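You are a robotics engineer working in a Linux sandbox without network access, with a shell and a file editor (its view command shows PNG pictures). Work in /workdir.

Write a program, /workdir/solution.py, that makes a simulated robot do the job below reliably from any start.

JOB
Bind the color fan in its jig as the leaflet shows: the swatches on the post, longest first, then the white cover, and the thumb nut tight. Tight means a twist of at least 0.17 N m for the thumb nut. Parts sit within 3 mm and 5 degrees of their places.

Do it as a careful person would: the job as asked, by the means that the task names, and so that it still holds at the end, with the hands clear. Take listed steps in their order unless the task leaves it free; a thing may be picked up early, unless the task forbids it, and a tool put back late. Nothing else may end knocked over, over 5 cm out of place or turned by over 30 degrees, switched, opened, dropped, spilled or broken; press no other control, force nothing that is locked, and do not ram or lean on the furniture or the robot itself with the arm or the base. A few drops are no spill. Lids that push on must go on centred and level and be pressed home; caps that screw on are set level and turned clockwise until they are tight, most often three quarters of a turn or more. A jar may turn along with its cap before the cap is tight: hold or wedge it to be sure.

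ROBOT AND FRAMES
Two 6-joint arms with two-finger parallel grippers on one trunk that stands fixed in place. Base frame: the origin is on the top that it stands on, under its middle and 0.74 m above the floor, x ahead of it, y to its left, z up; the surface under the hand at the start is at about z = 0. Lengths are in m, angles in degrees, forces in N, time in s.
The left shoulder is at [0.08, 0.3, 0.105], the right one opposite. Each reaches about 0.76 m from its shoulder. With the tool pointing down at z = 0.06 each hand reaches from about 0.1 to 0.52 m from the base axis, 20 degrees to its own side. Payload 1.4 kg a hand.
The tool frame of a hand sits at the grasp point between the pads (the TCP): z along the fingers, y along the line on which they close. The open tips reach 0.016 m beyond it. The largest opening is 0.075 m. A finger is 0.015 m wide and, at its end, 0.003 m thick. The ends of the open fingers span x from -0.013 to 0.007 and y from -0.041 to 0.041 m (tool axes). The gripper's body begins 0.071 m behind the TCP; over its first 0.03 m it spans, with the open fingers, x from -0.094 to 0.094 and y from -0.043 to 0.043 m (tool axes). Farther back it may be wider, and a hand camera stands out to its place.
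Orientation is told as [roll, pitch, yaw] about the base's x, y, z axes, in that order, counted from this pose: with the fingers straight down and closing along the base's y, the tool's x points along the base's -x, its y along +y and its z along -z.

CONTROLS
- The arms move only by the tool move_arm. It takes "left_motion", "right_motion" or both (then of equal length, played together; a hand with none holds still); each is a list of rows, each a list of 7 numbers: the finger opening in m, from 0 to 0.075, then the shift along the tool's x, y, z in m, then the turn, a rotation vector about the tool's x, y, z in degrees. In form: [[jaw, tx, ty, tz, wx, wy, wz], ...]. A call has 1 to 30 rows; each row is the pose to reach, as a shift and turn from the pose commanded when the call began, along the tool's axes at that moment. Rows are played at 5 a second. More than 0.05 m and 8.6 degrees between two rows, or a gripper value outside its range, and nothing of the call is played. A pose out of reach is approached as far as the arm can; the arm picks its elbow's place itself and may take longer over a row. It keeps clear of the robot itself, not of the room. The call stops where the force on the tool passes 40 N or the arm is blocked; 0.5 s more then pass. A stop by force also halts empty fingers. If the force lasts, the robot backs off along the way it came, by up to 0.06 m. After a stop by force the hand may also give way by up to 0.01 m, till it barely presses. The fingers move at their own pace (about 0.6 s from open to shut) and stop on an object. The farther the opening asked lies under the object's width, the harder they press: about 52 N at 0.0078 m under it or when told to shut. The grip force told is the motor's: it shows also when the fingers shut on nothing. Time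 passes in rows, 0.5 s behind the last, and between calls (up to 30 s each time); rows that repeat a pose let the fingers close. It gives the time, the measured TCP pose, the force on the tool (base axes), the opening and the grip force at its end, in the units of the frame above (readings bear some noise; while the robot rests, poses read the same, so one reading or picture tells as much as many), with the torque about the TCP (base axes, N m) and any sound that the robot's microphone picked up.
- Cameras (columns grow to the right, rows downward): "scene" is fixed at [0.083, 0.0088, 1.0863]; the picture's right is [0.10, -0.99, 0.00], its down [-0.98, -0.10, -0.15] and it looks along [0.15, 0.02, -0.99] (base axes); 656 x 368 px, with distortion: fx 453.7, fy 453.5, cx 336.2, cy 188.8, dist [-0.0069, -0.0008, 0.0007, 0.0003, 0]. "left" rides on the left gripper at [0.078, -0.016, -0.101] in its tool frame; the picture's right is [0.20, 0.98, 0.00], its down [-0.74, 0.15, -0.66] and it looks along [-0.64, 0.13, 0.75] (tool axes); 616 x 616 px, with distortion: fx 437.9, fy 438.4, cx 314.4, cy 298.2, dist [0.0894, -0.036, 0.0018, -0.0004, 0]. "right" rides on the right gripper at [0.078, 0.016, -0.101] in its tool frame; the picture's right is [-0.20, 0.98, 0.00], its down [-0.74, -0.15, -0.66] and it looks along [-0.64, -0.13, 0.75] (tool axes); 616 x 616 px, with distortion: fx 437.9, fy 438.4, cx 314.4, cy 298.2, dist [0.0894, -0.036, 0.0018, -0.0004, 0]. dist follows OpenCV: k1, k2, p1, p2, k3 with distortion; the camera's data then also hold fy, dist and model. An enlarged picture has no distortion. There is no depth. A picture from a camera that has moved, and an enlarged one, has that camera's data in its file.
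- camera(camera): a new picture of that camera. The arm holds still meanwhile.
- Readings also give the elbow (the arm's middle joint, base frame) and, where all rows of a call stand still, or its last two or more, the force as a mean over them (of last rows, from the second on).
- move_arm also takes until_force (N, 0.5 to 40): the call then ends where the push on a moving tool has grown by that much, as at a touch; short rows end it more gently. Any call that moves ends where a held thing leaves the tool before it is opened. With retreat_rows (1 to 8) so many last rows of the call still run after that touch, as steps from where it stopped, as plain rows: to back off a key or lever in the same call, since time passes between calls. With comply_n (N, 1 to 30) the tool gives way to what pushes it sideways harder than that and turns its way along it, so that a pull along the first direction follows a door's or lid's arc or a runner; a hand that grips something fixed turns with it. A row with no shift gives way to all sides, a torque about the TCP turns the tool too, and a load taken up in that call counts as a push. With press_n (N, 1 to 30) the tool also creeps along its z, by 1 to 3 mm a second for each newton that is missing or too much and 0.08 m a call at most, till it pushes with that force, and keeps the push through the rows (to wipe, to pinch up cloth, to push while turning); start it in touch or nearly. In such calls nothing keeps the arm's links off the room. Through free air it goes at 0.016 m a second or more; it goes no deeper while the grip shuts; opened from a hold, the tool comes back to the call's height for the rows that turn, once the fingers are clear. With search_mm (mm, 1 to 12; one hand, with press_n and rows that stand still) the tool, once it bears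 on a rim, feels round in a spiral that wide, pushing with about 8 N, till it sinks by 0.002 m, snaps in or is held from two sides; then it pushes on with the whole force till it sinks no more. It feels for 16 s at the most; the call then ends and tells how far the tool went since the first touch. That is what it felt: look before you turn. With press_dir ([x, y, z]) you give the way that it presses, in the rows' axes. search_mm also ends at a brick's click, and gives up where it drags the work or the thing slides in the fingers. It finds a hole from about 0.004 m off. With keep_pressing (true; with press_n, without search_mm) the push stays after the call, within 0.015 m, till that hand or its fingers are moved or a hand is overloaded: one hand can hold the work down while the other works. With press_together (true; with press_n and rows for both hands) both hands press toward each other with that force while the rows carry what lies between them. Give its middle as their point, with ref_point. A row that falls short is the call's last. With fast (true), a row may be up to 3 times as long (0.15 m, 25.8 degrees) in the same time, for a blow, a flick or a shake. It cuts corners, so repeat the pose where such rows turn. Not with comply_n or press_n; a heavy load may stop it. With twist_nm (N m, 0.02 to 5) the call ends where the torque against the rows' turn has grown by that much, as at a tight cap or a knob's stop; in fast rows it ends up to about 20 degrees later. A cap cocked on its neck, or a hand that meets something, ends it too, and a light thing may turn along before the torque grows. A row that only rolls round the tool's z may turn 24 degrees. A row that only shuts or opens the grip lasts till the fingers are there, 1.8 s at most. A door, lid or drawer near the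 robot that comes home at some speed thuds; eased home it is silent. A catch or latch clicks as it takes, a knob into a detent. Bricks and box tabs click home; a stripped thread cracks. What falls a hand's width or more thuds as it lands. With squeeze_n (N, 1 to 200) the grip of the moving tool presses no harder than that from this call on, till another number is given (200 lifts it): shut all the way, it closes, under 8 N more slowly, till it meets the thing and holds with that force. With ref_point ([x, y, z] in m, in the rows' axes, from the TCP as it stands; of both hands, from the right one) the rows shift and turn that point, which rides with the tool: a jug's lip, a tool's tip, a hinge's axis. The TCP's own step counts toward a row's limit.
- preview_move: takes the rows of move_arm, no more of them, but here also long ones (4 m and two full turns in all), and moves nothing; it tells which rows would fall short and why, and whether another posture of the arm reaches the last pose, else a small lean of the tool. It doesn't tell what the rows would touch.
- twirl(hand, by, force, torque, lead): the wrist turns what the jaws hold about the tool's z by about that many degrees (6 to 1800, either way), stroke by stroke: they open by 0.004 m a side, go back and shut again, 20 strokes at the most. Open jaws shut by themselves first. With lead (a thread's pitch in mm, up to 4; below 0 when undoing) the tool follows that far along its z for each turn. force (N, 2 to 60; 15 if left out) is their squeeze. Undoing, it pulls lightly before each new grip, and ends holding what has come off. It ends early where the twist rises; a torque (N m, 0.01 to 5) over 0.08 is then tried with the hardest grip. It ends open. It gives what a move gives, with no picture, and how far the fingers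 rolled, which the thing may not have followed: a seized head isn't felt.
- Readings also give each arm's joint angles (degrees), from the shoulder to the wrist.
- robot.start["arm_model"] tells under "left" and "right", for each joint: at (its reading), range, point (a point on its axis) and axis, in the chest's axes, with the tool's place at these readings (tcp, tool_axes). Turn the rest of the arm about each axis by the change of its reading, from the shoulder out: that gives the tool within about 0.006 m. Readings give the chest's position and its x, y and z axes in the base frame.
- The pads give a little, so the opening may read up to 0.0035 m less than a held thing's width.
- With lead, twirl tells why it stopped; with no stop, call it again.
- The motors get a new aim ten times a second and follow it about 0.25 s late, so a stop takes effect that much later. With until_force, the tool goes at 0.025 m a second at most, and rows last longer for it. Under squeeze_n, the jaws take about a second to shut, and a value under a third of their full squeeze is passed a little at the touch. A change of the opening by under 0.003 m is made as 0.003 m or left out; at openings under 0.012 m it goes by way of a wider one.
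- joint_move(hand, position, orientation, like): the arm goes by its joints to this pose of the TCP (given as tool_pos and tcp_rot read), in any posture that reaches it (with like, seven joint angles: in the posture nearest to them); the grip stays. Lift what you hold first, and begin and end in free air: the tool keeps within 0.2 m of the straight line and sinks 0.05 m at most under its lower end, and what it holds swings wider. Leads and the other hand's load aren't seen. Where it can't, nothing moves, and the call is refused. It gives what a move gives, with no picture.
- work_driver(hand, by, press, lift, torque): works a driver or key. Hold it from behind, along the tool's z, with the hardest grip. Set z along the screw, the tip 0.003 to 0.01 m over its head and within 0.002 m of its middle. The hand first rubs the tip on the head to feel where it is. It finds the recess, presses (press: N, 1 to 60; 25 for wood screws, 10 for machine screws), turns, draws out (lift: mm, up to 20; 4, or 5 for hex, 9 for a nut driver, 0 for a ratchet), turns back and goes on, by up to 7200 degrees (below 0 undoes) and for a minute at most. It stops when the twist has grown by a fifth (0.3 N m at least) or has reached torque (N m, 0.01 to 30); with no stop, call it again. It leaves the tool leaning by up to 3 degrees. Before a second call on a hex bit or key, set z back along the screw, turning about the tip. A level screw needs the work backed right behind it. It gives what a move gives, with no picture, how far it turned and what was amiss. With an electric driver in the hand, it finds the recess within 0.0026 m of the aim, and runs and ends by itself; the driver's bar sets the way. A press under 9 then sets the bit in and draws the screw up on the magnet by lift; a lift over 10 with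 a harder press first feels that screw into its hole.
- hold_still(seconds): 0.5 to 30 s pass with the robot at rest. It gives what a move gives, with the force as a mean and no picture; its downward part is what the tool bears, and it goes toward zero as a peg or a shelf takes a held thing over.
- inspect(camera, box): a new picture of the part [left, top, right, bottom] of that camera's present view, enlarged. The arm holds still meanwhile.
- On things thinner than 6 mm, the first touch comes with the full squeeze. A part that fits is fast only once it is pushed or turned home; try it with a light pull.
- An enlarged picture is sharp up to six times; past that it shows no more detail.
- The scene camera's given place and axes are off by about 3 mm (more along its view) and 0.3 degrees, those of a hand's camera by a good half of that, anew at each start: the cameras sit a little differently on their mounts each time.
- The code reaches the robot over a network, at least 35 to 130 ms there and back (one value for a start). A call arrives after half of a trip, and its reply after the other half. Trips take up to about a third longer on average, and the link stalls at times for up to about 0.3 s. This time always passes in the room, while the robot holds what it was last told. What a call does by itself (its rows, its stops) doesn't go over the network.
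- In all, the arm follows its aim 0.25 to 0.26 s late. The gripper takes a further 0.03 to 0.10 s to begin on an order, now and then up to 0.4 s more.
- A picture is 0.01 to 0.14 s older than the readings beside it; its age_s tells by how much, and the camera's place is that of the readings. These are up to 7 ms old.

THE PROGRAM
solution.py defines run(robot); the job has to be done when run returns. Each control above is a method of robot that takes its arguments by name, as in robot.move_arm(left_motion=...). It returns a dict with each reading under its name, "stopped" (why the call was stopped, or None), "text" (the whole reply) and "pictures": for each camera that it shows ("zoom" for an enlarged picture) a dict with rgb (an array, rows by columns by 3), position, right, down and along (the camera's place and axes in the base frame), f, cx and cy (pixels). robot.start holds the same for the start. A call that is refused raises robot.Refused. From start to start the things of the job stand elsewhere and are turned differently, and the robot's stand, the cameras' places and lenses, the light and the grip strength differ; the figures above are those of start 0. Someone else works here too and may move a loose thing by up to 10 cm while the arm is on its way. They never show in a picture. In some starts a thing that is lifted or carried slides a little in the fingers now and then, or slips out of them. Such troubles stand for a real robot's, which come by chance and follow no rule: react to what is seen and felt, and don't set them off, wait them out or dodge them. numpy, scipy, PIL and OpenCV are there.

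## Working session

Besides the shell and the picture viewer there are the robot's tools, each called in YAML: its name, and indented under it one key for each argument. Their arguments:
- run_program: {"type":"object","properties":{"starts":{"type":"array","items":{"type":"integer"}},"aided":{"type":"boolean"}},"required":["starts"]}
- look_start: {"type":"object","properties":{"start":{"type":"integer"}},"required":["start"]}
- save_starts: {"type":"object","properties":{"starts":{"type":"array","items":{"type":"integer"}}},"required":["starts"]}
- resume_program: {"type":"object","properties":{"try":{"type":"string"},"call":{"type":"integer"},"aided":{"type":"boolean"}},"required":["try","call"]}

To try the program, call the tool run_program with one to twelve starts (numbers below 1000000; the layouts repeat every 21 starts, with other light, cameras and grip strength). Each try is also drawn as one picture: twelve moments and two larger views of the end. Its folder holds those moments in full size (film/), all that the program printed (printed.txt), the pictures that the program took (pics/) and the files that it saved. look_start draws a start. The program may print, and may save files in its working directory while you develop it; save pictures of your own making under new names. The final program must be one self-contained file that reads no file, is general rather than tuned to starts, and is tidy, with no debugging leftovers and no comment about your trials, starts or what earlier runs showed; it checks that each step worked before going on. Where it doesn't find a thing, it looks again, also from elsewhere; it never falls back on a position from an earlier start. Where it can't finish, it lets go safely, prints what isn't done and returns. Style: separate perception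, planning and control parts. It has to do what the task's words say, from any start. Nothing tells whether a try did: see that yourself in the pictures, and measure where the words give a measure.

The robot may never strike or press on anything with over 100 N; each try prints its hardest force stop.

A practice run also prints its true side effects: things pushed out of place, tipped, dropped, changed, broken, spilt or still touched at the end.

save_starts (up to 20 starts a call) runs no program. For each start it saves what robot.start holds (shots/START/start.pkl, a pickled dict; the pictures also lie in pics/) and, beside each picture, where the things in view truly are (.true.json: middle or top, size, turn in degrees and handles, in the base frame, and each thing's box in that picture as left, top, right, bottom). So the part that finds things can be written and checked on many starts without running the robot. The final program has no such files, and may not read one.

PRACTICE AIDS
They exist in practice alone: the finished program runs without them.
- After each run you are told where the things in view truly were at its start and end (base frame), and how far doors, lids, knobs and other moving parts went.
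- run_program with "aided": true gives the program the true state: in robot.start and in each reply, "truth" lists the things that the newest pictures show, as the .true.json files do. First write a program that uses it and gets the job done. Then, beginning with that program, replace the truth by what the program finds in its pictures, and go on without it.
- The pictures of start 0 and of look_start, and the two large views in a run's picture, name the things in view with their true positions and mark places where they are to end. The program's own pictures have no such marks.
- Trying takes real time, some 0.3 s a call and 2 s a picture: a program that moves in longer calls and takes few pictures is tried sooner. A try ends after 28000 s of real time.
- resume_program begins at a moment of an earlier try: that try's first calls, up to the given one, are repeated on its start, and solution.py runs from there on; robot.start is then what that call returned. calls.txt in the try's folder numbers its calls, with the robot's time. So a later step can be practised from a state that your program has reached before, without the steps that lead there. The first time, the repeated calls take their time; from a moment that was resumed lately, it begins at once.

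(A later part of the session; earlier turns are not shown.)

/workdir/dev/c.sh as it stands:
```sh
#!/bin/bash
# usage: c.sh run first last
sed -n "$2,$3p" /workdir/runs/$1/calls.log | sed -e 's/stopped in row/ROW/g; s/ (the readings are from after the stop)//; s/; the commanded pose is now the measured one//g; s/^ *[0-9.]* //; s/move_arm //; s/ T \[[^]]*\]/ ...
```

```bash
cd /workdir; cat dev/p3b_map.py dev/p4_arm.py
```

```text
# --------------------------------------------------------------------------------------
# Perception: measuring things
# --------------------------------------------------------------------------------------

ROUGH = (0.018, 0.012, 0.008, 0.005, 0.003, 0.002, 0.001, 0.001)
COARSE = (0.008, 0.005, 0.003, 0.002, 0.001, 0.001)
FINE = (0.003, 0.002, 0.001, 0.0007)


def tiles_of(picture):
    """Regions of the scene camera's picture that, enlarged, show the arms' reach at 0.8 px a millimetre."""
    size = np.array(picture.rgb.shape[1::-1])
    points = carry(inverse(picture.pose), box_corners((0.02, 0.75), (-0.75, 0.55), (0,)))
    pixels = np.clip(picture.pixels(points), 0, size)
    low, high = pixels.min(0), pixels.max(0)
    tile = size / np.clip(800 * points[:, 2].mean() / picture.focal[0], 1, 6)
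    starts = [np.linspace(a, b - width, int(np.ceil((b - a) / width - 0.1))) if b - a > width else [max(0, b - width)]
              for a, b, width in zip(low, high, tile)]
    return [[int(u), int(v), int(u + tile[0]), int(v + tile[1])] for u, v in itertools.product(*starts)]


def measure_mount(picture, mount, gap):
    """The camera's true pose in the tool's frame, from an enlarged picture of the fingertips."""
    fit = fit_outline(picture, fingertip_outline(gap), inverse(mount), spread(0.0015, 0.03, 0.03),
                      (0.004, 0.002, 0.001, 0.0005))
    return inverse(fit.pose) if agreement(fit) > 0.6 else mount


def measure_leaflet(picture):
    """The leaflet's pose from a picture of the scene camera; None if too little of it is seen."""
    guess = inverse(picture.pose) @ find_leaflet(picture)
    fits = [fit_outline(picture, leaflet_outline, guess @ shift(*offset), spread((0.02, 0.02, 0.005), 0.2, 3),
                        (0.025, 0.015, 0.008, 0.004))
            for offset in box_corners((0, -0.03, -0.06, 0.03), 0.04 * np.arange(-3, 4), (0,))]
    fit = max(fits, key=lambda fit: rating(fit, 0.3))
    pose = picture.pose @ fit.pose
    return flat((*pose[:2, 3], 0), yaw_of(pose)) if rating(fit, 0.3) > 25 else None


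def measure_part(picture, part, guess, covariance, reaches=FINE, hidden=None):
    """Fit a part near a guess. Both poses are in the map's frame."""
    outline = part_outline(part, picture.table_colour)
    fit = fit_outline(picture, outline, inverse(picture.pose) @ guess, covariance, reaches, hidden=hidden)
    return fit._replace(pose=picture.pose @ fit.pose)


def measure_nut(picture, guess):
    """Fit the nut near a guess, in whichever way it may lie there."""
    place, from_middle = shift(*carry(guess, middle_of(NUT))), shift(*-middle_of(NUT))
    turns = [(0, 0), (0, 180), *itertools.product(range(0, 360, 30), (50, 90))]
    poses = [guess] + [place @ turn(Z, yaw) @ turn(Y, lean) @ from_middle for yaw, lean in turns]
    fits = sorted((measure_part(picture, NUT, pose, spread(0.008, 8, 4), COARSE) for pose in poses), key=rating)[-4:]
    fits += [measure_part(picture, NUT, pose, spread(0.003, 4, 4), (0.0014, 0.001, 0.001, 0.0007))
             for pose in poses[:3] + [fit.pose for fit in fits]]
    return max(fits, key=rating)


def measure_swatch(picture, part, guess):
    """Fit a swatch near a guess, with its hole at whichever end the picture shows it."""
    fit = measure_part(picture, part, guess, spread(0.008, 8, 4), COARSE)
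    if agreement(fit, "hole") > 0.5:
        return fit
    turned = fit.pose @ shift(part.length - 2 * part.back) @ turn(Z, 180)
    other = measure_part(picture, part, turned, spread(0.008, 8, 4), COARSE)
    return other if agreement(other, "hole") > 0.6 and rating(other) > rating(fit) else fit


def is_plain(picture, part, fit):
    """Whether the picture bears out a fit: the sides, an end or the hole, and the colour."""
    colour = colour_share(picture, part, inverse(picture.pose) @ fit.pose, picture.table_colour)
    if part is NUT:
        return agreement(fit) > 0.65 and colour > 0.6
    return agreement(fit, "side") > 0.55 and max(agreement(fit, "end"), agreement(fit, "hole")) > 0.5 and colour > 0.4


def track_part(picture, part, pose, doubt, reaches=FINE):
    """Fit a part where it is expected, or failing that a little way off. None if it is not seen there."""
    fits = (measure_part(picture, part, pose, *search) for search in ((doubt, reaches), (spread(0.008, 8, 4), COARSE)))
    return next((fit for fit in fits if is_plain(picture, part, fit)), None)


def has_moved(picture, before, after):
    """Whether two poses of a part differ in what a picture tells well: across the view, and in their turn."""
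    across = np.cross(unit(before[:3, 3] - picture.pose[:3, 3]), (after - before)[:3, 3])
    return np.linalg.norm(across) > 0.0006 or gap_between(before, after)[1] > 1.5


def region_round(picture, point, size):
    """A square region of the picture round a point of the map."""
    limit = np.array(picture.rgb.shape[1::-1]) - size
    corner = np.clip(picture.pixels(carry(inverse(picture.pose), point)) - size / 2, 0, limit).astype(int)
    return [*corner.tolist(), *(corner + size).tolist()]


def measure_jig(picture, guess, covariance, stack, reaches=FINE, hidden=None):
    """Fit the jig near a guess; None if too little of it is seen there."""
    bodies = [body_of(part) + part.seat * Z for part in stack]
    fits = []
    for along in reaches[0] * np.array([0, -1, 1, -2, 2]):
        fits.append(fit_outline(picture, jig_outline, inverse(picture.pose) @ guess @ shift(along),
                                covariance, reaches, bodies, hidden))
        if agreement(fits[-1], "end", "pin") > 0.8:
            break
    fit = max(fits, key=lambda fit: agreement(fit, "end", "pin"))
    ends = sum(fit.expected.get(kind, 0) for kind in ("end", "pin"))
    if agreement(fit) < 0.6 or sum(fit.found.values()) < 25 or (ends > 15 and agreement(fit, "end", "pin") < 0.5):
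        return None
    return fit._replace(pose=picture.pose @ fit.pose)


# --------------------------------------------------------------------------------------
# Perception: the map
# --------------------------------------------------------------------------------------

class Map:
    """Where the things were last seen."""

    def __init__(self):
        self.jig = self.leaflet = None
        self.loose = {}   # parts that are not on the post yet, with their poses
        self.rests = {}   # the poses in which swatches lay on the drying rests
        self.stack = []   # parts on the post
        self.false_leads = []  # parts with the places where they were sought in vain
        self.nut_height = POST_TOP  # the least that the nut has had on the post

    @property
    def nut_is_threaded(self):
        return self.nut_height < NUT.seat + 0.004

    def is_on_post(self, part, pose):
        """Whether a part in this pose has the post in its hole."""
        if part is NUT and self.nut_is_threaded:
            return True
        x, y, z = carry(inverse(self.jig), pose[:3, 3])
        return np.hypot(x, y) < 0.006 and z < entry_of(part) and lean_of(pose) < 15

    def add_to_stack(self, part):
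        self.stack.append(part)
        del self.loose[part]

    def give_up_place(self, part):
        self.false_leads.append((part, carry(self.loose.pop(part), middle_of(part))))

    def hide_leaflet(self, picture):
        if self.leaflet is not None:
            picture.hide([carry(self.leaflet, leaflet_body())], 0.01)

    def read_overview(self, pictures):
        """Take in pictures of the scene camera; where they overlap, the earlier ones count."""
        tables = [np.median([picture.table_colour for picture in pictures], 0)] * len(pictures)
        for picture in pictures:
            self.hide_leaflet(picture)
        self.read_view(TopView(pictures, tables, (0.3, 0, 0.015), 0.8, 0.0015))

    def read_picture(self, picture):
        """Take in a picture of a hand's camera."""
        self.hide_leaflet(picture)
        eye, ray = picture.pose[:3, 3], picture.pose[:3, 2]
        centre = eye + ray * eye[2] / max(-ray[2], 0.7)
        self.read_view(TopView([picture], [picture.table_colour], (*centre[:2], 0.015), 0.3, 0.0015))

    def read_view(self, view):
        view.ignore(box_corners((-1, 0.03), (-1, 1), (0,)))  # behind the arms
        if self.jig is None:
            self.jig = find_jig(view)
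        for part in PARTS:
            if part in self.stack:
                continue
            score, pose = self.match(view, part, [place for other, place in self.false_leads if other is part])
            if score > 0.6:
                self.loose[part] = shift(z=(0 if part is NUT else RAIL_TOP) - pose[2, 3]) @ pose
                if part is not NUT:
                    self.rests.setdefault(part, self.loose[part])

    def match(self, view, part, shunned=()):
        """find_part; the search for the nut leaves out the swatches whose colours are like brass."""
        if part is NUT:
            for swatch in (swatch for swatch in SWATCHES if swatch.colour in ("orange", "yellow")):
                pose, margin = (self.jig, 0.008) if swatch in self.stack else (self.loose.get(swatch), 0.022)
                if pose is not None:
                    points, outward = rim_of(swatch)
                    view.ignore(carry(pose, points + margin * outward))
        return find_part(view, part, shunned)

    def locate_jig(self, picture):
        """Fit the jig round its mapped place, as it is mapped and end for end. Gives a Fit or None for each."""
        self.hide_leaflet(picture)
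        middle = carry(self.jig, (np.mean(PLATE_X), 0, POCKET_TOP))
        found = find_jig(TopView([picture], [picture.table_colour], middle, 0.2, 0.0015))
        guesses = [self.jig]
        if found is not None:
            guesses.append(min(found, found @ END_FOR_END, key=lambda pose: gap_between(pose, self.jig)[1]))

        def best_fit(poses, doubt, reaches):
            fits = (measure_jig(picture, pose, doubt, self.stack, reaches) for pose in poses)
            return max(filter(None, fits), key=rating, default=None)

        def polished(fit):
            return fit and best_fit([fit.pose @ shift(x, 0, z) for x in (0, -0.003, 0.003) for z in (0, -0.003, 0.003)],
                                    spread(0.02, 5, 5), FINE)

        return [polished(best_fit([guess @ way for guess in guesses], spread(0.02, 5, 5), ROUGH))
                for way in (np.eye(4), END_FOR_END)]

    def locate(self, picture, part):
        """Look for a part round its last place, lying at any height or leaning. Gives a Fit or None."""
        whole = copy.copy(picture)  # for the fits: a part may lie right at the leaflet's foot
        self.hide_leaflet(picture)
        last = self.loose[part]
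        centre = carry(last, middle_of(part))

        def guesses():
            yield last
            for height in (last[2, 3], 0.0, 0.014, 0.028, 0.042):
                view = TopView([picture], [picture.table_colour], (*centre[:2], height + part.height), 0.18, 0.0012)
                yield self.match(view, part)[1]

        fits = []
        for pose in guesses():
            if pose is not None:
                fit = measure_nut(whole, pose) if part is NUT else measure_swatch(whole, part, pose)
                if is_plain(whole, part, fit):
                    fits.append(fit)
                    if agreement(fit) > 0.9 and agreement(fit, "hole") > 0.5:
                        break
        return max(fits, key=lambda fit: agreement(fit) - gap_between(fit.pose, at_rest(part, fit.pose))[1] / 200,
                   default=None)

    def note_part(self, part, pose):
        """Keep a measured pose. Tells whether the part lies flat on the table or on a rest."""
        rest = at_rest(part, pose)
        height = ((pose - rest) @ shift(*middle_of(part)))[2, 3]
        support = RAIL_TOP if height > RAIL_TOP / 2 and part is not NUT else 0.0
        lies_flat = gap_between(pose, rest)[1] < (12 if part is NUT else 4) and -0.012 < height - support < 0.007 \
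            and not self.is_on_post(part, pose)
        if (pose - grounded(part, pose))[2, 3] < 0.003:
            pose = grounded(part, pose)
        self.loose[part] = shift(z=support) @ rest if lies_flat else pose
        if lies_flat and support:
            self.rests[part] = self.loose[part]
        return lies_flat


# --------------------------------------------------------------------------------------
# Planning: the arm
# --------------------------------------------------------------------------------------

JOINTS = [0, 1, 3, 4, 5, 6]

# The robot keeps the axis of an arm's base out of these spheres round the hand: x, y, z, radius.
GUARD = np.array([(-0.020, 0, -0.055, 0.128), (0.060, 0, -0.040, 0.099)]
                 + [(x, y, z, 0.101) for x, z in ((-0.045, -0.07), (-0.04, -0.11)) for y in (-0.03, 0.03)]
                 + [(-0.010, y, -0.050, 0.096) for y in (-0.03, 0.03)])
SHOULDER_HEIGHT = 0.105
STRETCHED = 30  # with the elbow straighter than this, the joints' friction reads as a large force on the tool


class Arm:
    """Kinematics of one arm, and a running estimate of how it differs from its readings.

    `errors` holds six joint offsets (radians), two factors for the sag under the arm's own
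    weight, and the shift of the arm's base against the frame in which the things are mapped.
    """

    def __init__(self, model, chest):
        self.reference = np.radians(np.array(model["at"])[JOINTS])
        self.limits = np.radians(np.array(model["range"])[JOINTS])
        self.limits[2, 0] = np.radians(STRETCHED)
        self.points = np.array(model["point"])[JOINTS] + chest
        self.axes = unit(np.array(model["axis"])[JOINTS])
        self.tool = frame(Rotation.from_matrix(np.array(model["tool_axes"]).T).as_matrix(),
                          np.array(model["tcp"]) + chest)
        self.base = self.points[0] * [1, 1, 0]
        self.forget()

    def forget(self):
        """Go back to what is known of such an arm before it has been watched."""
        self.errors = np.r_[np.radians([0, -0.8, 0, -0.8, 0, 0, 0.1, 0.5]), 0, 0, 0]
        self.doubt = np.diag(np.r_[np.radians([1, 1, 1.2, 2, 2.5, 3, 0.05, 0.3]),
                                   0.007, 0.007, 0.002] ** 2)

    def chain(self, angles):
        """Tool poses, joint points and joint axes for rows of joint angles."""
        angles = np.atleast_2d(angles)
        pose = np.tile(np.eye(4), (len(angles), 1, 1))
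        points, axes = np.zeros((2, len(angles), 6, 3))
        for j, (point, axis) in enumerate(zip(self.points, self.axes)):
            axes[:, j] = pose[:, :3, :3] @ axis
            points[:, j] = pose[:, :3, :3] @ point + pose[:, :3, 3]
            joint = np.tile(np.eye(4), (len(angles), 1, 1))
            turned = np.outer(angles[:, j] - self.reference[j], axis)
            joint[:, :3, :3] = Rotation.from_rotvec(turned).as_matrix()
            joint[:, :3, 3] = point - joint[:, :3, :3] @ point
            pose = pose @ joint
        return pose @ self.tool, points, axes

    def bend(self, angles, errors):
        """By how much the links are turned further than the motors read."""
        tool, points, axes = self.chain(angles)
        gripper = tool[:, :3, 3] - 0.11 * tool[:, :3, 2]
        hand = [(4.4, points[:, 4]), (8.8, gripper)]
        links = [(11.8, points[:, 1:3].mean(1)), (9.8, points[:, 2:4].mean(1))]
        bend = np.tile(errors[:6], (len(tool), 1))
        for j, factor, weights in ((1, errors[6], links + hand), (3, errors[7], hand)):
            torque = sum(np.cross(at - points[:, j], -newtons * Z) for newtons, at in weights)
            bend[:, j] += factor * np.sum(torque * axes[:, j], 1)
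        return bend

    def posture(self, angles, errors=None):
        """True tool poses and joint points for rows of motor angles."""
        errors = self.errors if errors is None else errors
        tool, points, _ = self.chain(np.atleast_2d(angles) + self.bend(angles, errors))
        return shift(*errors[8:]) @ tool, points + errors[8:]

    def true_pose(self, angles, read, errors=None):
        return self.posture(angles, errors)[0][0] @ inverse(self.chain(angles)[0][0]) @ read

    def bodies(self, angles):
        """Convex bodies, in the map's frame, that cover the arm."""
        tool, points = self.posture(angles)
        cube = 0.042 * box_corners((-1, 1), (-1, 1), (-1, 1))
        links = [np.vstack([a + cube, b + cube]) for a, b in zip(points[0], points[0, 1:])]
        hand = [box_corners((-0.10, 0.012), (-0.07, 0.07), (-0.17, TIP)),
                box_corners((0, 0.105), (-0.035, 0.035), (-0.13, -0.09))]
        return links + [carry(tool[0], body) for body in hand]

    def solve(self, poses):
        """Motor angles for true tool poses, and the room to the nearest joint limit in degrees."""
        goals = shift(*-self.errors[8:]) @ np.array(poses).reshape(-1, 4, 4)
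        angles = self.first_guess(goals)
        for _ in range(14):
            tool, points, axes = self.chain(angles)
            twist = Rotation.from_matrix(goals[:, :3, :3] @ tool[:, :3, :3].transpose(0, 2, 1))
            miss = np.c_[goals[:, :3, 3] - tool[:, :3, 3], 0.2 * twist.as_rotvec()]
            rates = np.concatenate([np.cross(axes, tool[:, None, :3, 3] - points), 0.2 * axes], 2)
            step = np.linalg.solve(rates @ rates.transpose(0, 2, 1) + 1e-5 * np.eye(6),
                                   rates @ miss[..., None])[..., 0]
            angles += step * 0.5 / np.maximum(np.abs(step).max(1, keepdims=True), 0.5)
        angles[:, 5] = np.radians(wrap(np.degrees(angles[:, 5])))
        angles -= self.bend(angles, self.errors)
        room = np.degrees(np.minimum(angles - self.limits[:, 0], self.limits[:, 1] - angles).min(1))
        return angles, np.where(np.linalg.norm(miss, axis=1) < 3e-4, room, -90.0)

    def leeway(self, angles):
        """For rows of motor angles, how far the hand is from where the robot would stop it short of the base."""
        tools = self.chain(angles)[0]
        centres = GUARD[:, :3] @ tools[:, :3, :3].transpose(0, 2, 1) + tools[:, None, :3, 3] - self.base
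        centres[..., 2] = np.maximum(centres[..., 2] - SHOULDER_HEIGHT, 0)
        return (np.linalg.norm(centres, axis=2) - GUARD[:, 3]).min(1)

    def first_guess(self, goals):
        wrist = goals[:, :3, 3] - 0.166 * goals[:, :3, 2] - self.base
        bearing = np.arctan2(wrist[:, 1], wrist[:, 0])
        roll = np.arctan2(-goals[:, 1, 0], -goals[:, 0, 0]) - bearing
        angles = np.tile(np.radians([0.0, 20, 85, 65, 90, 0]), (len(goals), 1))
        angles[:, 0] = bearing * np.sign(self.axes[0, 2])
        angles[:, 5] = np.radians(wrap(np.degrees(roll))) * -np.sign(self.axes[0, 2])
        return angles

    def learn(self, angles, read, thing_in_tool, thing, covariance):
        """Refine `errors` from the sight of a thing whose pose is known within `covariance`."""
        def miss(errors):
            return to_step(inverse(thing) @ self.true_pose(angles, read, errors) @ thing_in_tool)

        now = miss(self.errors)
        slopes = np.array([miss(self.errors + 1e-5 * s) - now for s in np.eye(11)]).T / 1e-5
        total = slopes @ self.doubt @ slopes.T + covariance + spread(0.0012, 0.35, 0.35)
        if now @ np.linalg.solve(total, now) > 60:
            return
        gain = self.doubt @ slopes.T @ np.linalg.inv(total)
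        self.errors = self.errors - gain @ now
        self.doubt = self.doubt - gain @ slopes @ self.doubt
```

```bash
cd /workdir; awk '/PLAN blue/,/PLAN white/' runs/052_start239/log.txt | cut -c1-230; echo; awk '/PLAN white/,/PLAN thumb/' runs/052_start257/log.txt | cut -c1-200 | head -30; dev/c.sh 052_start237 388 406 | cut -c1-200
```

```text
#141 PLAN blue swatch left x0 h0 p10 r0 d2.5 
 locate p44 (319 168 13.2 y-70.7 l0.3) 0.99 en 40/42 ho 24/24 si 110/110
 follow (318 168 12.1 y-70.6 l0.3) tips [ 1.7  1.2 22.2] p45 1.00 br 14/14 en 42/42 ho 24/24 si 110/110
 follow (318 168 11.9 y-70.5 l0.3) tips [ 0.9 -0.1  6.3] p46 1.00 br 15/15 en 42/42 ho 24/24 si 110/110
 follow (318 168 11.7 y-70.6 l0.3) tips [ 0.6 -0.2 -0.2] p47 0.99 br 15/15 en 41/42 ho 24/24 si 110/110
 follow (318 168 11.9 y-70.4 l0.2) tips [ 0.7 -0.2 -0.3] p48 0.99 br 14/15 en 41/42 ho 24/24 si 110/110
 follow (318 169 11.8 y-70.3 l0.4) tips [ 0.7 -0.2 -0.4] p49 0.99 br 16/16 en 41/42 ho 24/24 si 110/110
 follow (318 169 11.5 y-70.5 l0.3) tips [ 0.8 -0.2 -0.4] p50 0.99 br 15/16 en 41/42 ho 24/24 si 110/110
 held [ -0.18   0.01  15.58 depth 1.4 p52 0.84 br 3/16 en 21/21 ho 24/24 si 19/19
 #165 post [ -0.46   1.92  77.48 |  0.39 -0.07 -0.27] lag [0. 0. 0.] held [-0.2  0.  15.6] jig [ 0.1 -0.4 -0.1] | p53 0.94 br 9/16 en 41/41 ho 24/24 si 34/34 | p53 0.99 en 67/67 po 5/6 si 76/76
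 #167 post [ -0.88   1.11  52.01 |  0.06  0.44  0.26] lag [ 0.3 -0.2 -4.5] held [-0.2  0.  15.6] jig [ 1.2 -1.3  0.4] | p54 0.86 br 6/16 en 41/41 ho 24/24 si 28/34 | p54 0.99 en 88/89 po 6/6 si 70/70
 #169 post [ -0.29   0.24  49.73 | -0.00  0.44  0.25] lag [-0.2 -0.3 -4.6] held [-0.2  0.  15.6] jig [ 1.2 -1.7  0.5] | p55 0.90 br 6/16 en 40/41 ho 24/24 si 33/34 | p55 0.99 en 97/98 po 5/6 si 67/67
 #170 nudged [ -0.25  -0.78  45.94 |  0.16 -0.17  0.20] lag [-1.2  0.1  1.3]
 #171 post [ -0.07  -0.89  46.39 |  0.12 -0.29  0.14] lag [-1.2  0.1  1.3] held [-0.2  0.  15.6] jig [ 0.9 -1.6  0.1] | p56 0.90 br 4/16 en 41/41 ho 24/24 si 34/34 | p56 0.99 en 100/101 pi 8/8 po 6/6 si 63/63
 #172 dabbed [  1.36   0.80  46.74 |  0.02 -0.28  0.23] lag [-0.2 -1.1  2.1]
 #173 post [  1.64   0.23  46.77 |  0.08 -0.20  0.17] lag [-0.2 -1.1  2.1] held [-0.2  0.  15.6] jig [ 0.7 -1.   0.1] | p57 0.88 br 4/16 en 40/41 ho 24/24 si 33/34 | p57 0.98 en 95/96 pi 3/5 po 6/6 si 66/66
 #174 dabbed [ -0.45  -0.32  46.11 | -0.01  0.10 -0.06] lag [-0.5 -0.2  1.5]
 #175 post [ -0.35  -0.55  46.06 |  0.02  0.08 -0.13] lag [-0.5 -0.2  1.5] held [-0.2  0.  15.6] jig [ 0.6 -0.8  0.1] | p58 0.90 br 4/16 en 41/41 ho 24/24 si 34/34 | p58 0.99 en 123/124 pi 7/8 po 6/6 si 63/63
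 #176 dabbed [  1.18  -0.43  46.82 |  0.02  0.08 -0.23] lag [-0.8 -0.1  2.2]
 #177 post [  0.84   0.24  46.75 | -0.03  0.12 -0.12] lag [-0.8 -0.1  2.2] held [-0.2  0.  15.6] jig [ 1.  -1.4  0.2] | p59 0.89 br 4/16 en 40/41 ho 24/24 si 34/34 | p59 0.99 en 102/103 pi 7/8 po 6/6 si 64/64
 #178 dabbed [ -0.20  -0.35  46.27 | -0.02  0.22 -0.13] lag [-1.3 -0.8  1.7]
 #179 post [ -0.31  -0.54  46.05 | -0.05  0.19 -0.14] lag [-1.3 -0.8  1.7] held [-0.2  0.  15.6] jig [ 1.1 -1.2  0.4] | p60 0.90 br 5/16 en 41/41 ho 24/24 si 34/34 | p60 0.99 en 123/125 pi 7/8 po 6/6 si 63/63
 #180 dabbed [  0.18   1.03  46.63 | -0.07 -0.21  0.06] lag [-1.3 -0.9  2. ]
 #181 post [  1.04  -0.23  46.79 | -0.07 -0.22 -0.15] lag [-1.3 -0.9  2. ] held [-0.2  0.  15.6] jig [0.2 0.  0.3] | p61 0.87 br 2/16 en 41/41 ho 24/24 si 33/34 | p61 0.98 en 96/99 pi 7/7 po 6/6 si 64/64
 #182 dabbed [  1.23  -0.82  46.59 | -0.07 -0.22 -0.25] lag [-0.9 -1.7  2. ]
 #183 post [  0.73  -0.10  46.75 |  0.00 -0.21 -0.08] lag [-0.9 -1.7  2. ] held [-0.2  0.  15.6] jig [ 0.7 -0.8  0.1] | p62 0.89 br 4/16 en 41/41 ho 24/24 si 33/34 | p62 0.98 en 97/100 pi 4/5 po 6/6 si 64/64
 #184 dabbed [ -0.41  -0.43  46.16 | -0.09 -0.01  0.00] lag [-1.3 -1.   1.5]
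 #185 post [ -0.25  -0.48  46.03 | -0.15  0.01 -0.08] lag [-1.3 -1.   1.5] held [-0.2  0.  15.6] jig [ 0.6 -0.6  0.2] | p63 0.90 br 4/16 en 41/41 ho 24/24 si 35/35 | p63 0.98 en 119/121 pi 7/8 po 6/6 si 63/63
 #186 dabbed [  1.57  -0.25  46.69 | -0.14  0.01  0.22] lag [-1.5 -0.4  2. ]
 #187 post [  1.40   0.07  46.76 | -0.12 -0.01  0.29] lag [-1.5 -0.4  2. ] held [-0.2  0.  15.6] jig [ 0.7 -1.   0.2] | p64 0.86 br 1/16 en 40/41 ho 24/24 si 35/35 | p64 0.99 en 98/98 pi 4/5 po 6/6 si 65/65
 #188 dabbed [ -0.98  -0.07  44.71 | -0.03  0.08 -0.09] lag [-1.6 -1.2  0.1]
 #189 post [ -0.63  -0.71  44.75 |  0.02  0.02 -0.10] lag [-1.6 -1.2  0.1] held [-0.2  0.  15.6] jig [ 0.3 -0.4  0.1] | p65 0.92 br 7/16 en 41/41 ho 24/24 si 35/35 | p65 1.00 en 125/125 pi 8/9 po 6/6 si 62/62
 #190 dabbed [  0.76   0.54  46.92 |  0.20 -0.28 -0.06] lag [-1.  -1.9  2.3]
Trouble: the blue swatch does not go over the post.
#198 PLAN blue swatch right x35 h-180 p-0 r0 d-0.0 
 locate p66 (293 29 0.5 y-150.1 l0.5) 1.00 en 24/24 ho 24/24 si 108/108
 follow (294 29 -0.5 y-150.2 l0.3) tips [33.8 -3.5 25.6] p67 0.99 en 26/27 ho 24/24 si 109/109
 follow (293 29 0.1 y-150.2 l0.6) tips [34.9  0.3  6.2] p68 0.99 en 36/37 ho 24/24 si 110/110
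 follow (293 29 -0.3 y-150.2 l0.6) tips [35.2  0.5  1.4] p69 1.00 en 42/42 ho 24/24 si 110/110
 follow (293 29 -0.3 y-150.2 l0.7) tips [35.1  0.5  1. ] p70 1.00 en 42/42 ho 24/24 si 110/110
 held [-35.03   0.00  16.91 depth -1.0 p72 1.00 en 19/19 ho 24/24 si 25/25
 #220 post [ -1.96  -1.84  73.07 |  0.20 -0.05  0.38] lag [0. 0. 0.] held [-35.    0.   16.9] jig [-0.  1.  0.] | p73 0.98 en 36/39 ho 24/24 si 58/58 | p73 1.00 pi 11/11 si 74/74
 #222 post [ -0.40   1.75  60.71 |  0.61  0.26 -0.15] lag [0.8 0.9 2.9] held [-35.    0.   16.9] jig [-0.6  0.2 -0.7] | p74 0.98 en 37/39 ho 24/24 si 58/58 | p74 1.00 pi 16/16 si 73/73
 #224 post [  1.19   0.35  48.93 | -0.16  0.08 -0.17] lag [ 1.4 -1.   2.3] held [-35.    0.   16.9] jig [-0.   1.1 -0.2] | p75 0.98 en 37/39 ho 24/24 si 58/58 | p75 0.98 pi 23/25 si 70/70
 #225 nudged [  0.13   0.36  45.51 | -0.28  0.07 -0.17] lag [ 1.7 -0.7  7.8]
 #226 post [  0.51   1.06  46.25 | -0.12  0.14 -0.17] lag [ 1.7 -0.7  7.8] held [-35.    0.   16.9] jig [-0.4  0.3 -0.9] | p76 0.87 en 37/39 ho 19/24 si 50/59 | p76 1.00 pi 25/25 si 70/70
 #227 dabbed [ -0.26  -1.07  40.27 |  0.21 -0.15  0.34] lag [ 0.5 -0.1  2.7]
 #228 nudged [  0.61  -0.80  30.58 |  0.12 -0.16  0.04] lag [ 0.1 -0.8  2.3]
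 SEATED True blue swatch [  0.30  -0.42   0.04 | -0.01 -0.59 -0.07] p77 0.90 en 27/30 ho 12/24 si 109/110 t=311
overview 7 pics jig (313 -74 0.0 y-90.0 l0.0) leaflet (503 -225 0.0 y-7.7 l0.0) brass(385 -16 0.0 y30.0 l0.0)
#269 searched white cover jig (313 -74 0.0 y-90.0 l0.0) brass(383 -30 0.0 y30.0 l0.0) white(165 -325 12.0 y-109.0 l0.0)
#269 PLAN white cover right x70 h0 p-40 r0 d2.5 (410 -150 0.0 y-90.0 l0.0)

#213 PLAN white cover right x20 h0 p-0 r0 d-0.0 
 locate p73 (481 -376 11.5 y-75.2 l0.2) 0.96 en 35/42 ho 24/24 si 96/96
 follow (480 -376 11.0 y-75.3 l0.1) tips [20.6  1.9 24.4] p74 0.99 en 41/42 ho 24/24 si 96/96
 follow (480 -375 10.7 y-75.1 l0.2) tips [21.1  1.5  9. ] p75 0.99 en 41/42 ho 24/24 si 96/96
 follow (480 -376 11.3 y-75.2 l0.2) tips [20.2 -0.6 -3.2] p76 0.98 en 41/42 ho 24/24 si 94/96
 follow (479 -376 11.3 y-75.2 l0.2) tips [20.2 -0.7 -2. ] p77 0.98 en 42/42 ho 24/24 si 92/96
 follow (480 -375 11.4 y-75.1 l0.2) tips [20.5 -0.6 -1.3] p78 0.98 en 42/42 ho 24/24 si 93/96
 follow (479 -374 11.4 y-75.0 l0.2) tips [20.3 -0.9 -1. ] p79 0.99 en 42/42 ho 24/24 si 95/96
   ! grip the fingers missed the white cover
Trouble: the fingers missed the white cover.
#234 PLAN white cover right x25 h-180 p-20 r0 d-0.0 
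 locate p80 (481 -374 12.1 y-74.7 l0.9) 1.00 en 42/42 ho 24/24 si 96/96
 follow (480 -376 11.4 y-75.0 l0.5) tips [21.9  3.  28.5] p81 1.00 en 42/42 ho 24/24 si 96/96
 follow (480 -376 11.3 y-75.0 l0.7) tips [24.5  1.6 10.5] p82 1.00 en 42/42 ho 24/24 si 96/96
 follow (479 -376 11.3 y-75.1 l0.8) tips [25.1  1.6  2.1] p83 1.00 en 42/42 ho 24/24 si 96/96
 held [-23.53  -0.08   7.88 depth 1.5 p85 0.98 en 17/18 ho 24/24 si 16/16
 #249 post [ -0.38  -1.88  72.63 |  0.13 -0.09  0.08] lag [0. 0. 0.] held [-23.5  -0.1   7.9] jig [ 0.3 -0.3 -0.1] | p86 1.00 en 39/39 ho 24/24 si 49/49 | p86 1.00 pi 11/11 si 72/72
 #251 post [ -0.71   2.12  60.71 |  0.12 -0.11  0.20] lag [1.  1.1 3.4] held [-23.5  -0.1   7.9] jig [ 1.  -0.8 -0.5] | p87 0.99 en 38/39 ho 24/24 si 49/49 | p87 1.00 pi 16/16 si 69/69
 #253 post [ -0.06   0.91  48.86 | -0.01 -0.04  0.24] lag [1.6 0.5 2.4] held [-23.5  -0.1   7.9] jig [ 1.7 -1.2 -0.4] | p88 0.98 en 37/39 ho 24/24 si 49/49 | p88 0.93 pi 16/22 si 67/67
 #254 nudged [  0.20   0.49  39.69 |  0.08 -0.05 -0.03] lag [1.8 0.4 2.1]
 #255 nudged [  0.03   0.50  36.49 | -0.01 -0.15  0.04] lag [2.  0.6 7.7]
 #256 dabbed [ -0.23   0.30  36.44 | -0.01 -0.36  0.05] lag [1.8 0.9 7.7]
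 #257 wriggled [  0.65   0.19  36.42 | -0.01 -0.35  0.05] lag [2.3 0.4 6.6]
 #258 dabbed [  0.85   0.34  36.49 | -0.01 -0.15  0.04] lag [3.  0.1 7.6]
 #259 wriggled [  1.03   0.56  36.45 |  0.08 -0.26 -0.12] lag [ 3.7 -0.2  6.7]
 #260 dabbed [ -0.04   0.06  36.06 |  0.18 -0.16 -0.09] lag [ 3.2 -0.1  7.2]
 #261 wriggled [ -0.25   0.34  36.21 | -0.10 -0.16  0.01] lag [3.3 0.3 6.3]
 #262 dabbed [  0.19  -0.13  36.22 | -0.01 -0.05 -0.06] lag [ 3.4 -0.2  7.4]
 #263 wriggled [  0.92   0.02  36.47 | -0.10  0.05 -0.00] lag [ 4.1 -0.9  6.6]
 SEATED True white cover [  0.90   0.24   2.33 |  0.60  0.76 -0.20] p89 0.93 en 42/42 ho 13/24 si 96/96 t=356
388 592.1 r 2x jaw 0 [-0.3, 0.2, 12.0] [-0.0, -0.0, 0.0]  -> [317.6, -66.9, 58.7] [-1.1, 2.3, 136.2] F [1.8, 2.4, 11.2] q [50.6, 17.2, 100.4, 61.5, 92.4, -85.7] 23.0 53.3  
389 593.6 r 25x jaw 0 [0.9, 1.5, 2.8] [-0.9, 0.6, 180.0] {'twist_nm': 0.12} -> [317.6, -68.3, 59.5] [-1.9, 2.3, 120.6] F [1.7, 2.7, 0.9] q [50.2, 19.3, 97.3, 62.3, 92.8, -70.5] 23.0 53.1 ROW 3 (right 
390 595.1 r 3x jaw 41 [0.0, 0.0, 0.0] [0.0, 0.0, 0.0]  -> [317.8, -68.0, 59.2] [-1.9, 2.2, 120.9] F [0.5, 1.0, 1.0] q [50.2, 19.3, 97.4, 62.2, 92.7, -70.8] 41.3 0.1  
391 596.7 r 5x jaw 41 [-1.3, 0.9, -1.4] [-0.6, -1.2, -15.6] {'fast': True} -> [316.8, -68.2, 61.5] [-1.1, 1.4, 136.5] F [-0.7, -0.1, 0.1] q [50.1, 16.6, 100.3, 62.1, 91.5, -86.4] 41.3 0.0  
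392 camera {'camera': 'right'}
393 597.7 r 1x jaw 41 [0.8, -0.4, 2.2] [-0.2, 0.3, 0.1]  -> [317.0, -67.2, 59.2] [-1.1, 1.5, 136.7] F [-3.8, -4.7, -0.3] q [50.2, 16.9, 100.5, 61.6, 91.5, -86.5] 41.3 0.0  
394 camera {'camera': 'right'}
395 599.4 r 3x jaw 0 [0.0, 0.0, 0.0] [0.0, 0.0, 0.0]  -> [317.3, -68.2, 58.1] [-0.9, 1.4, 136.5] F [0.7, -0.8, 0.4] q [50.0, 17.0, 100.5, 61.6, 91.5, -86.5] 23.8 53.0  
396 camera {'camera': 'right'}
397 600.8 r 3x jaw 0 [-0.4, 0.1, 12.0] [0.0, 0.0, 3.9]  -> [317.4, -68.4, 57.6] [-1.4, 1.7, 134.1] F [0.5, 0.4, 6.6] q [50.2, 17.1, 100.6, 61.0, 91.9, -83.9] 23.8 53.2  
398 602.1 r 3x jaw 0 [0.0, 0.0, 0.0] [0.0, 0.0, 3.9]  -> [317.2, -68.4, 57.4] [-1.8, 1.6, 130.9] F [-1.7, 0.0, 7.0] q [50.1, 17.3, 100.4, 60.8, 91.9, -80.9] 23.8 53.2  
399 603.3 r 3x jaw 0 [0.0, 0.0, 0.0] [0.0, 0.0, 3.9]  -> [317.3, -68.3, 57.3] [-1.9, 1.7, 127.2] F [-1.5, -0.9, 5.8] q [50.1, 18.0, 99.4, 61.1, 92.1, -77.2] 23.8 52.5  
400 604.5 r 3x jaw 0 [0.0, 0.0, 0.0] [0.0, 0.0, 3.9]  -> [317.4, -68.2, 57.2] [-2.1, 1.8, 123.7] F [-0.7, 0.6, 7.4] q [50.1, 18.6, 98.8, 61.1, 92.3, -73.6] 23.8 52.8  
401 606.0 r 3x jaw 0 [0.0, 0.0, 0.0] [0.0, 0.0, 3.9]  -> [318.1, -67.9, 56.6] [-2.0, 1.9, 119.7] F [-3.7, -4.5, 4.8] q [50.0, 19.6, 97.6, 61.6, 92.5, -69.8] 23.8 53.2  
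402 607.2 r 3x jaw 0 [0.0, 0.0, 0.0] [0.0, 0.0, 3.9]  -> [318.3, -68.1, 56.6] [-2.3, 1.8, 115.2] F [-1.0, -1.2, 5.7] q [49.8, 20.1, 96.8, 61.7, 92.7, -65.5] 23.8 53.0  
403 608.0 r 1x jaw 0 [0.1, -0.1, -6.0] [0.0, 0.0, 0.0]  -> [318.2, -68.3, 56.9] [-2.3, 1.8, 115.2] F [-3.2, -3.0, 0.5] q [49.8, 20.1, 96.8, 61.8, 92.6, -65.4] 23.8 53.0  
404 610.3 r 3x jaw 41 [0.0, 0.0, 0.0] [0.0, 0.0, 0.0]  -> [318.0, -67.8, 57.6] [-2.4, 2.0, 115.7] F [0.0, 0.6, 0.6] q [50.0, 20.0, 96.8, 61.9, 92.8, -65.8] 40.6 0.1  
405 612.4 r 7x jaw 41 [0.0, -0.1, -6.1] [-0.1, -0.0, -23.2] {'fast': True} -> [318.4, -68.3, 59.8] [-1.3, 1.6, 136.3] F [-0.4, 0.1, 2.2] q [50.0, 16.8, 100.6, 61.4, 91.7, -86.4] 40.6 0.0  
406 613.6 r 3x jaw 41 [1.9, -0.8, -18.3] [0.6, -0.2, -0.1]  -> [318.4, -68.7, 73.7] [-1.5, 1.6, 136.8] F [0.7, 0.5, -0.2] q [49.9, 15.8, 98.6, 64.2, 91.7, -86.9] 40.6 0.0  
```

```bash
cd /workdir; for s in 237 254 241 250; do echo == $s; grep -E "3x jaw 0 .*, 3\.[0-9]\]|3x jaw 0 .*, 4\.0\]" runs/052_start$s/calls.log | sed -E 's/.* ([0-9]+) [0-9.]+ move_arm.*-> \[([^]]*)\] \[([^]]*)\] F .* T \[([^]]*)\] q .*\] ([0-9.]+) ([0-9.]+).*/\1 | \3 | T \4 | \5 \6/' ; done
```

```text
== 237
397 | -1.4, 1.7, 134.1 | T -0.18, 0.28, 0.16 | 23.8 53.2
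398 | -1.8, 1.6, 130.9 | T -0.25, 0.27, 0.21 | 23.8 53.2
399 | -1.9, 1.7, 127.2 | T -0.21, 0.22, 0.24 | 23.8 52.5
400 | -2.1, 1.8, 123.7 | T -0.22, 0.22, 0.28 | 23.8 52.8
401 | -2.0, 1.9, 119.7 | T 0.01, 0.11, 0.33 | 23.8 53.2
402 | -2.3, 1.8, 115.2 | T -0.21, 0.18, 0.2 | 23.8 53.0
== 254
363 | 0.0, -0.1, 135.7 | T -0.13, 0.25, 0.12 | 23.8 56.8
364 | -0.2, 0.1, 132.1 | T -0.15, 0.11, 0.2 | 23.8 57.4
365 | -0.2, 0.1, 128.9 | T -0.21, 0.12, 0.22 | 23.8 57.9
366 | -0.1, 0.1, 125.1 | T -0.22, 0.16, 0.26 | 23.8 56.8
367 | -0.1, 0.1, 121.7 | T -0.2, 0.11, 0.28 | 23.8 57.2
368 | -0.3, 0.1, 118.0 | T -0.19, 0.17, 0.31 | 23.8 57.4
369 | -0.5, -0.1, 113.8 | T -0.18, 0.14, 0.31 | 23.8 57.3
370 | -0.3, -0.2, 109.2 | T -0.1, 0.13, 0.2 | 23.6 57.3
371 | -0.6, -0.4, 105.0 | T -0.05, 0.04, 0.15 | 23.5 57.2
387 | -0.3, 0.0, 135.1 | T -0.13, 0.21, 0.07 | 23.3 57.1
388 | -0.1, 0.2, 132.2 | T -0.12, 0.19, 0.18 | 23.2 56.8
389 | -0.3, 0.4, 129.2 | T -0.28, 0.18, 0.32 | 23.2 57.1
390 | -0.1, 0.4, 125.7 | T -0.2, 0.14, 0.31 | 23.2 57.6
391 | -0.2, 0.5, 121.9 | T -0.23, 0.18, 0.38 | 23.2 56.9
392 | -0.2, 0.6, 118.5 | T -0.22, 0.19, 0.4 | 23.2 56.5
393 | -0.3, 0.2, 114.9 | T -0.18, 0.17, 0.48 | 23.3 57.2
== 241
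356 | -0.2, 1.2, 129.1 | T -0.02, 0.22, 0.17 | 23.8 53.0
357 | -0.3, 1.2, 125.5 | T -0.09, 0.21, 0.17 | 23.8 52.8
358 | -0.4, 1.5, 121.9 | T -0.04, 0.16, 0.21 | 23.8 53.2
359 | -0.4, 1.7, 118.0 | T -0.11, 0.15, 0.25 | 23.8 52.7
360 | -0.5, 1.7, 114.6 | T 0.01, 0.01, 0.3 | 23.8 53.0
361 | -0.9, 1.6, 111.1 | T -0.15, 0.2, 0.31 | 23.8 52.7
362 | -1.1, 1.6, 107.4 | T -0.14, 0.19, 0.33 | 23.8 53.3
363 | -1.0, 1.4, 103.6 | T -0.05, 0.19, 0.36 | 23.8 52.9
364 | -1.3, 1.4, 99.3 | T 0.03, 0.16, 0.37 | 23.8 53.0
365 | -1.6, 1.2, 94.8 | T -0.12, 0.14, 0.2 | 23.8 52.5
== 250
111 | 1.6, -18.7, 92.7 | T -0.05, 0.07, 0.02 | 32.6 55.5
219 | -1.4, 2.9, 3.5 | T -0.02, 0.03, 0.04 | 23.7 54.8
348 | 2.5, 0.6, 126.3 | T -0.05, 0.25, 0.12 | 23.4 54.8
349 | 2.0, 1.0, 122.9 | T -0.11, 0.2, 0.18 | 23.4 54.9
350 | 2.0, 1.2, 119.3 | T -0.11, 0.15, 0.22 | 23.4 54.8
351 | 1.9, 1.3, 115.9 | T -0.14, 0.24, 0.25 | 23.2 55.4
352 | 1.8, 1.4, 112.2 | T -0.12, 0.16, 0.28 | 23.2 55.4
353 | 1.5, 1.6, 108.6 | T -0.16, 0.18, 0.29 | 23.2 55.3
354 | 1.5, 1.5, 104.5 | T -0.07, 0.19, 0.35 | 23.2 54.7
355 | 1.4, 1.6, 101.3 | T -0.09, 0.18, 0.38 | 23.2 54.8
356 | 1.3, 1.7, 97.5 | T -0.11, 0.16, 0.36 | 23.2 54.8
357 | 1.2, 1.8, 93.9 | T -0.07, 0.18, 0.4 | 23.2 54.6
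358 | 1.2, 2.0, 90.1 | T -0.07, 0.18, 0.47 | 23.2 55.0
```

```bash
cd /workdir; cat runs/04[4-7]_*/calls.log runs/052_*/calls.log | grep -oiE "(sound|heard|microphone)[^|]*" | sed -E 's/[0-9.]+/N/g' | sort | uniq -c | sort -rn | head; grep -il "crack" runs/*/calls.log | head; grep -h "^Trouble" runs/04[4-7]_*/log.txt runs/052_*/log.txt | sed -E 's/(red|orange|yellow|green|blue) swatch|white cover/SWATCH/; s/[0-9.]+/N/g; s/left|right/S/' | sort | uniq -c | sort -rn
```

```text
      2 heard: thud
     38 Trouble: the SWATCH has to be taken in another wayN
     37 Trouble: there is no clear way for the S armN
     21 Trouble: the thumb nut has to be taken in another wayN
     14 Trouble: stopped in row N (S hand): the held thing left the tool; the commanded pose is now the measured oneN
      9 Trouble: the SWATCH lies where no hand can take itN
      6 Trouble: the thumb nut is not where it was seenN
      3 Trouble: the jig does not lie as it was seenN
      3 Trouble: the hand does not get to the SWATCHN
      3 Trouble: the SWATCH does not go over the postN
      2 Trouble: the thumb nut lies where no hand can take itN
      2 Trouble: the jig lies the other way roundN
      2 Trouble: the SWATCH is not where it was seenN
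      2 Trouble: the SWATCH is not seen in the fingersN
      1 Trouble: the thumb nut is not where it was a moment agoN
      1 Trouble: the fingers missed the SWATCHN
      1 Trouble: the SWATCH lies badly in the fingersN
```

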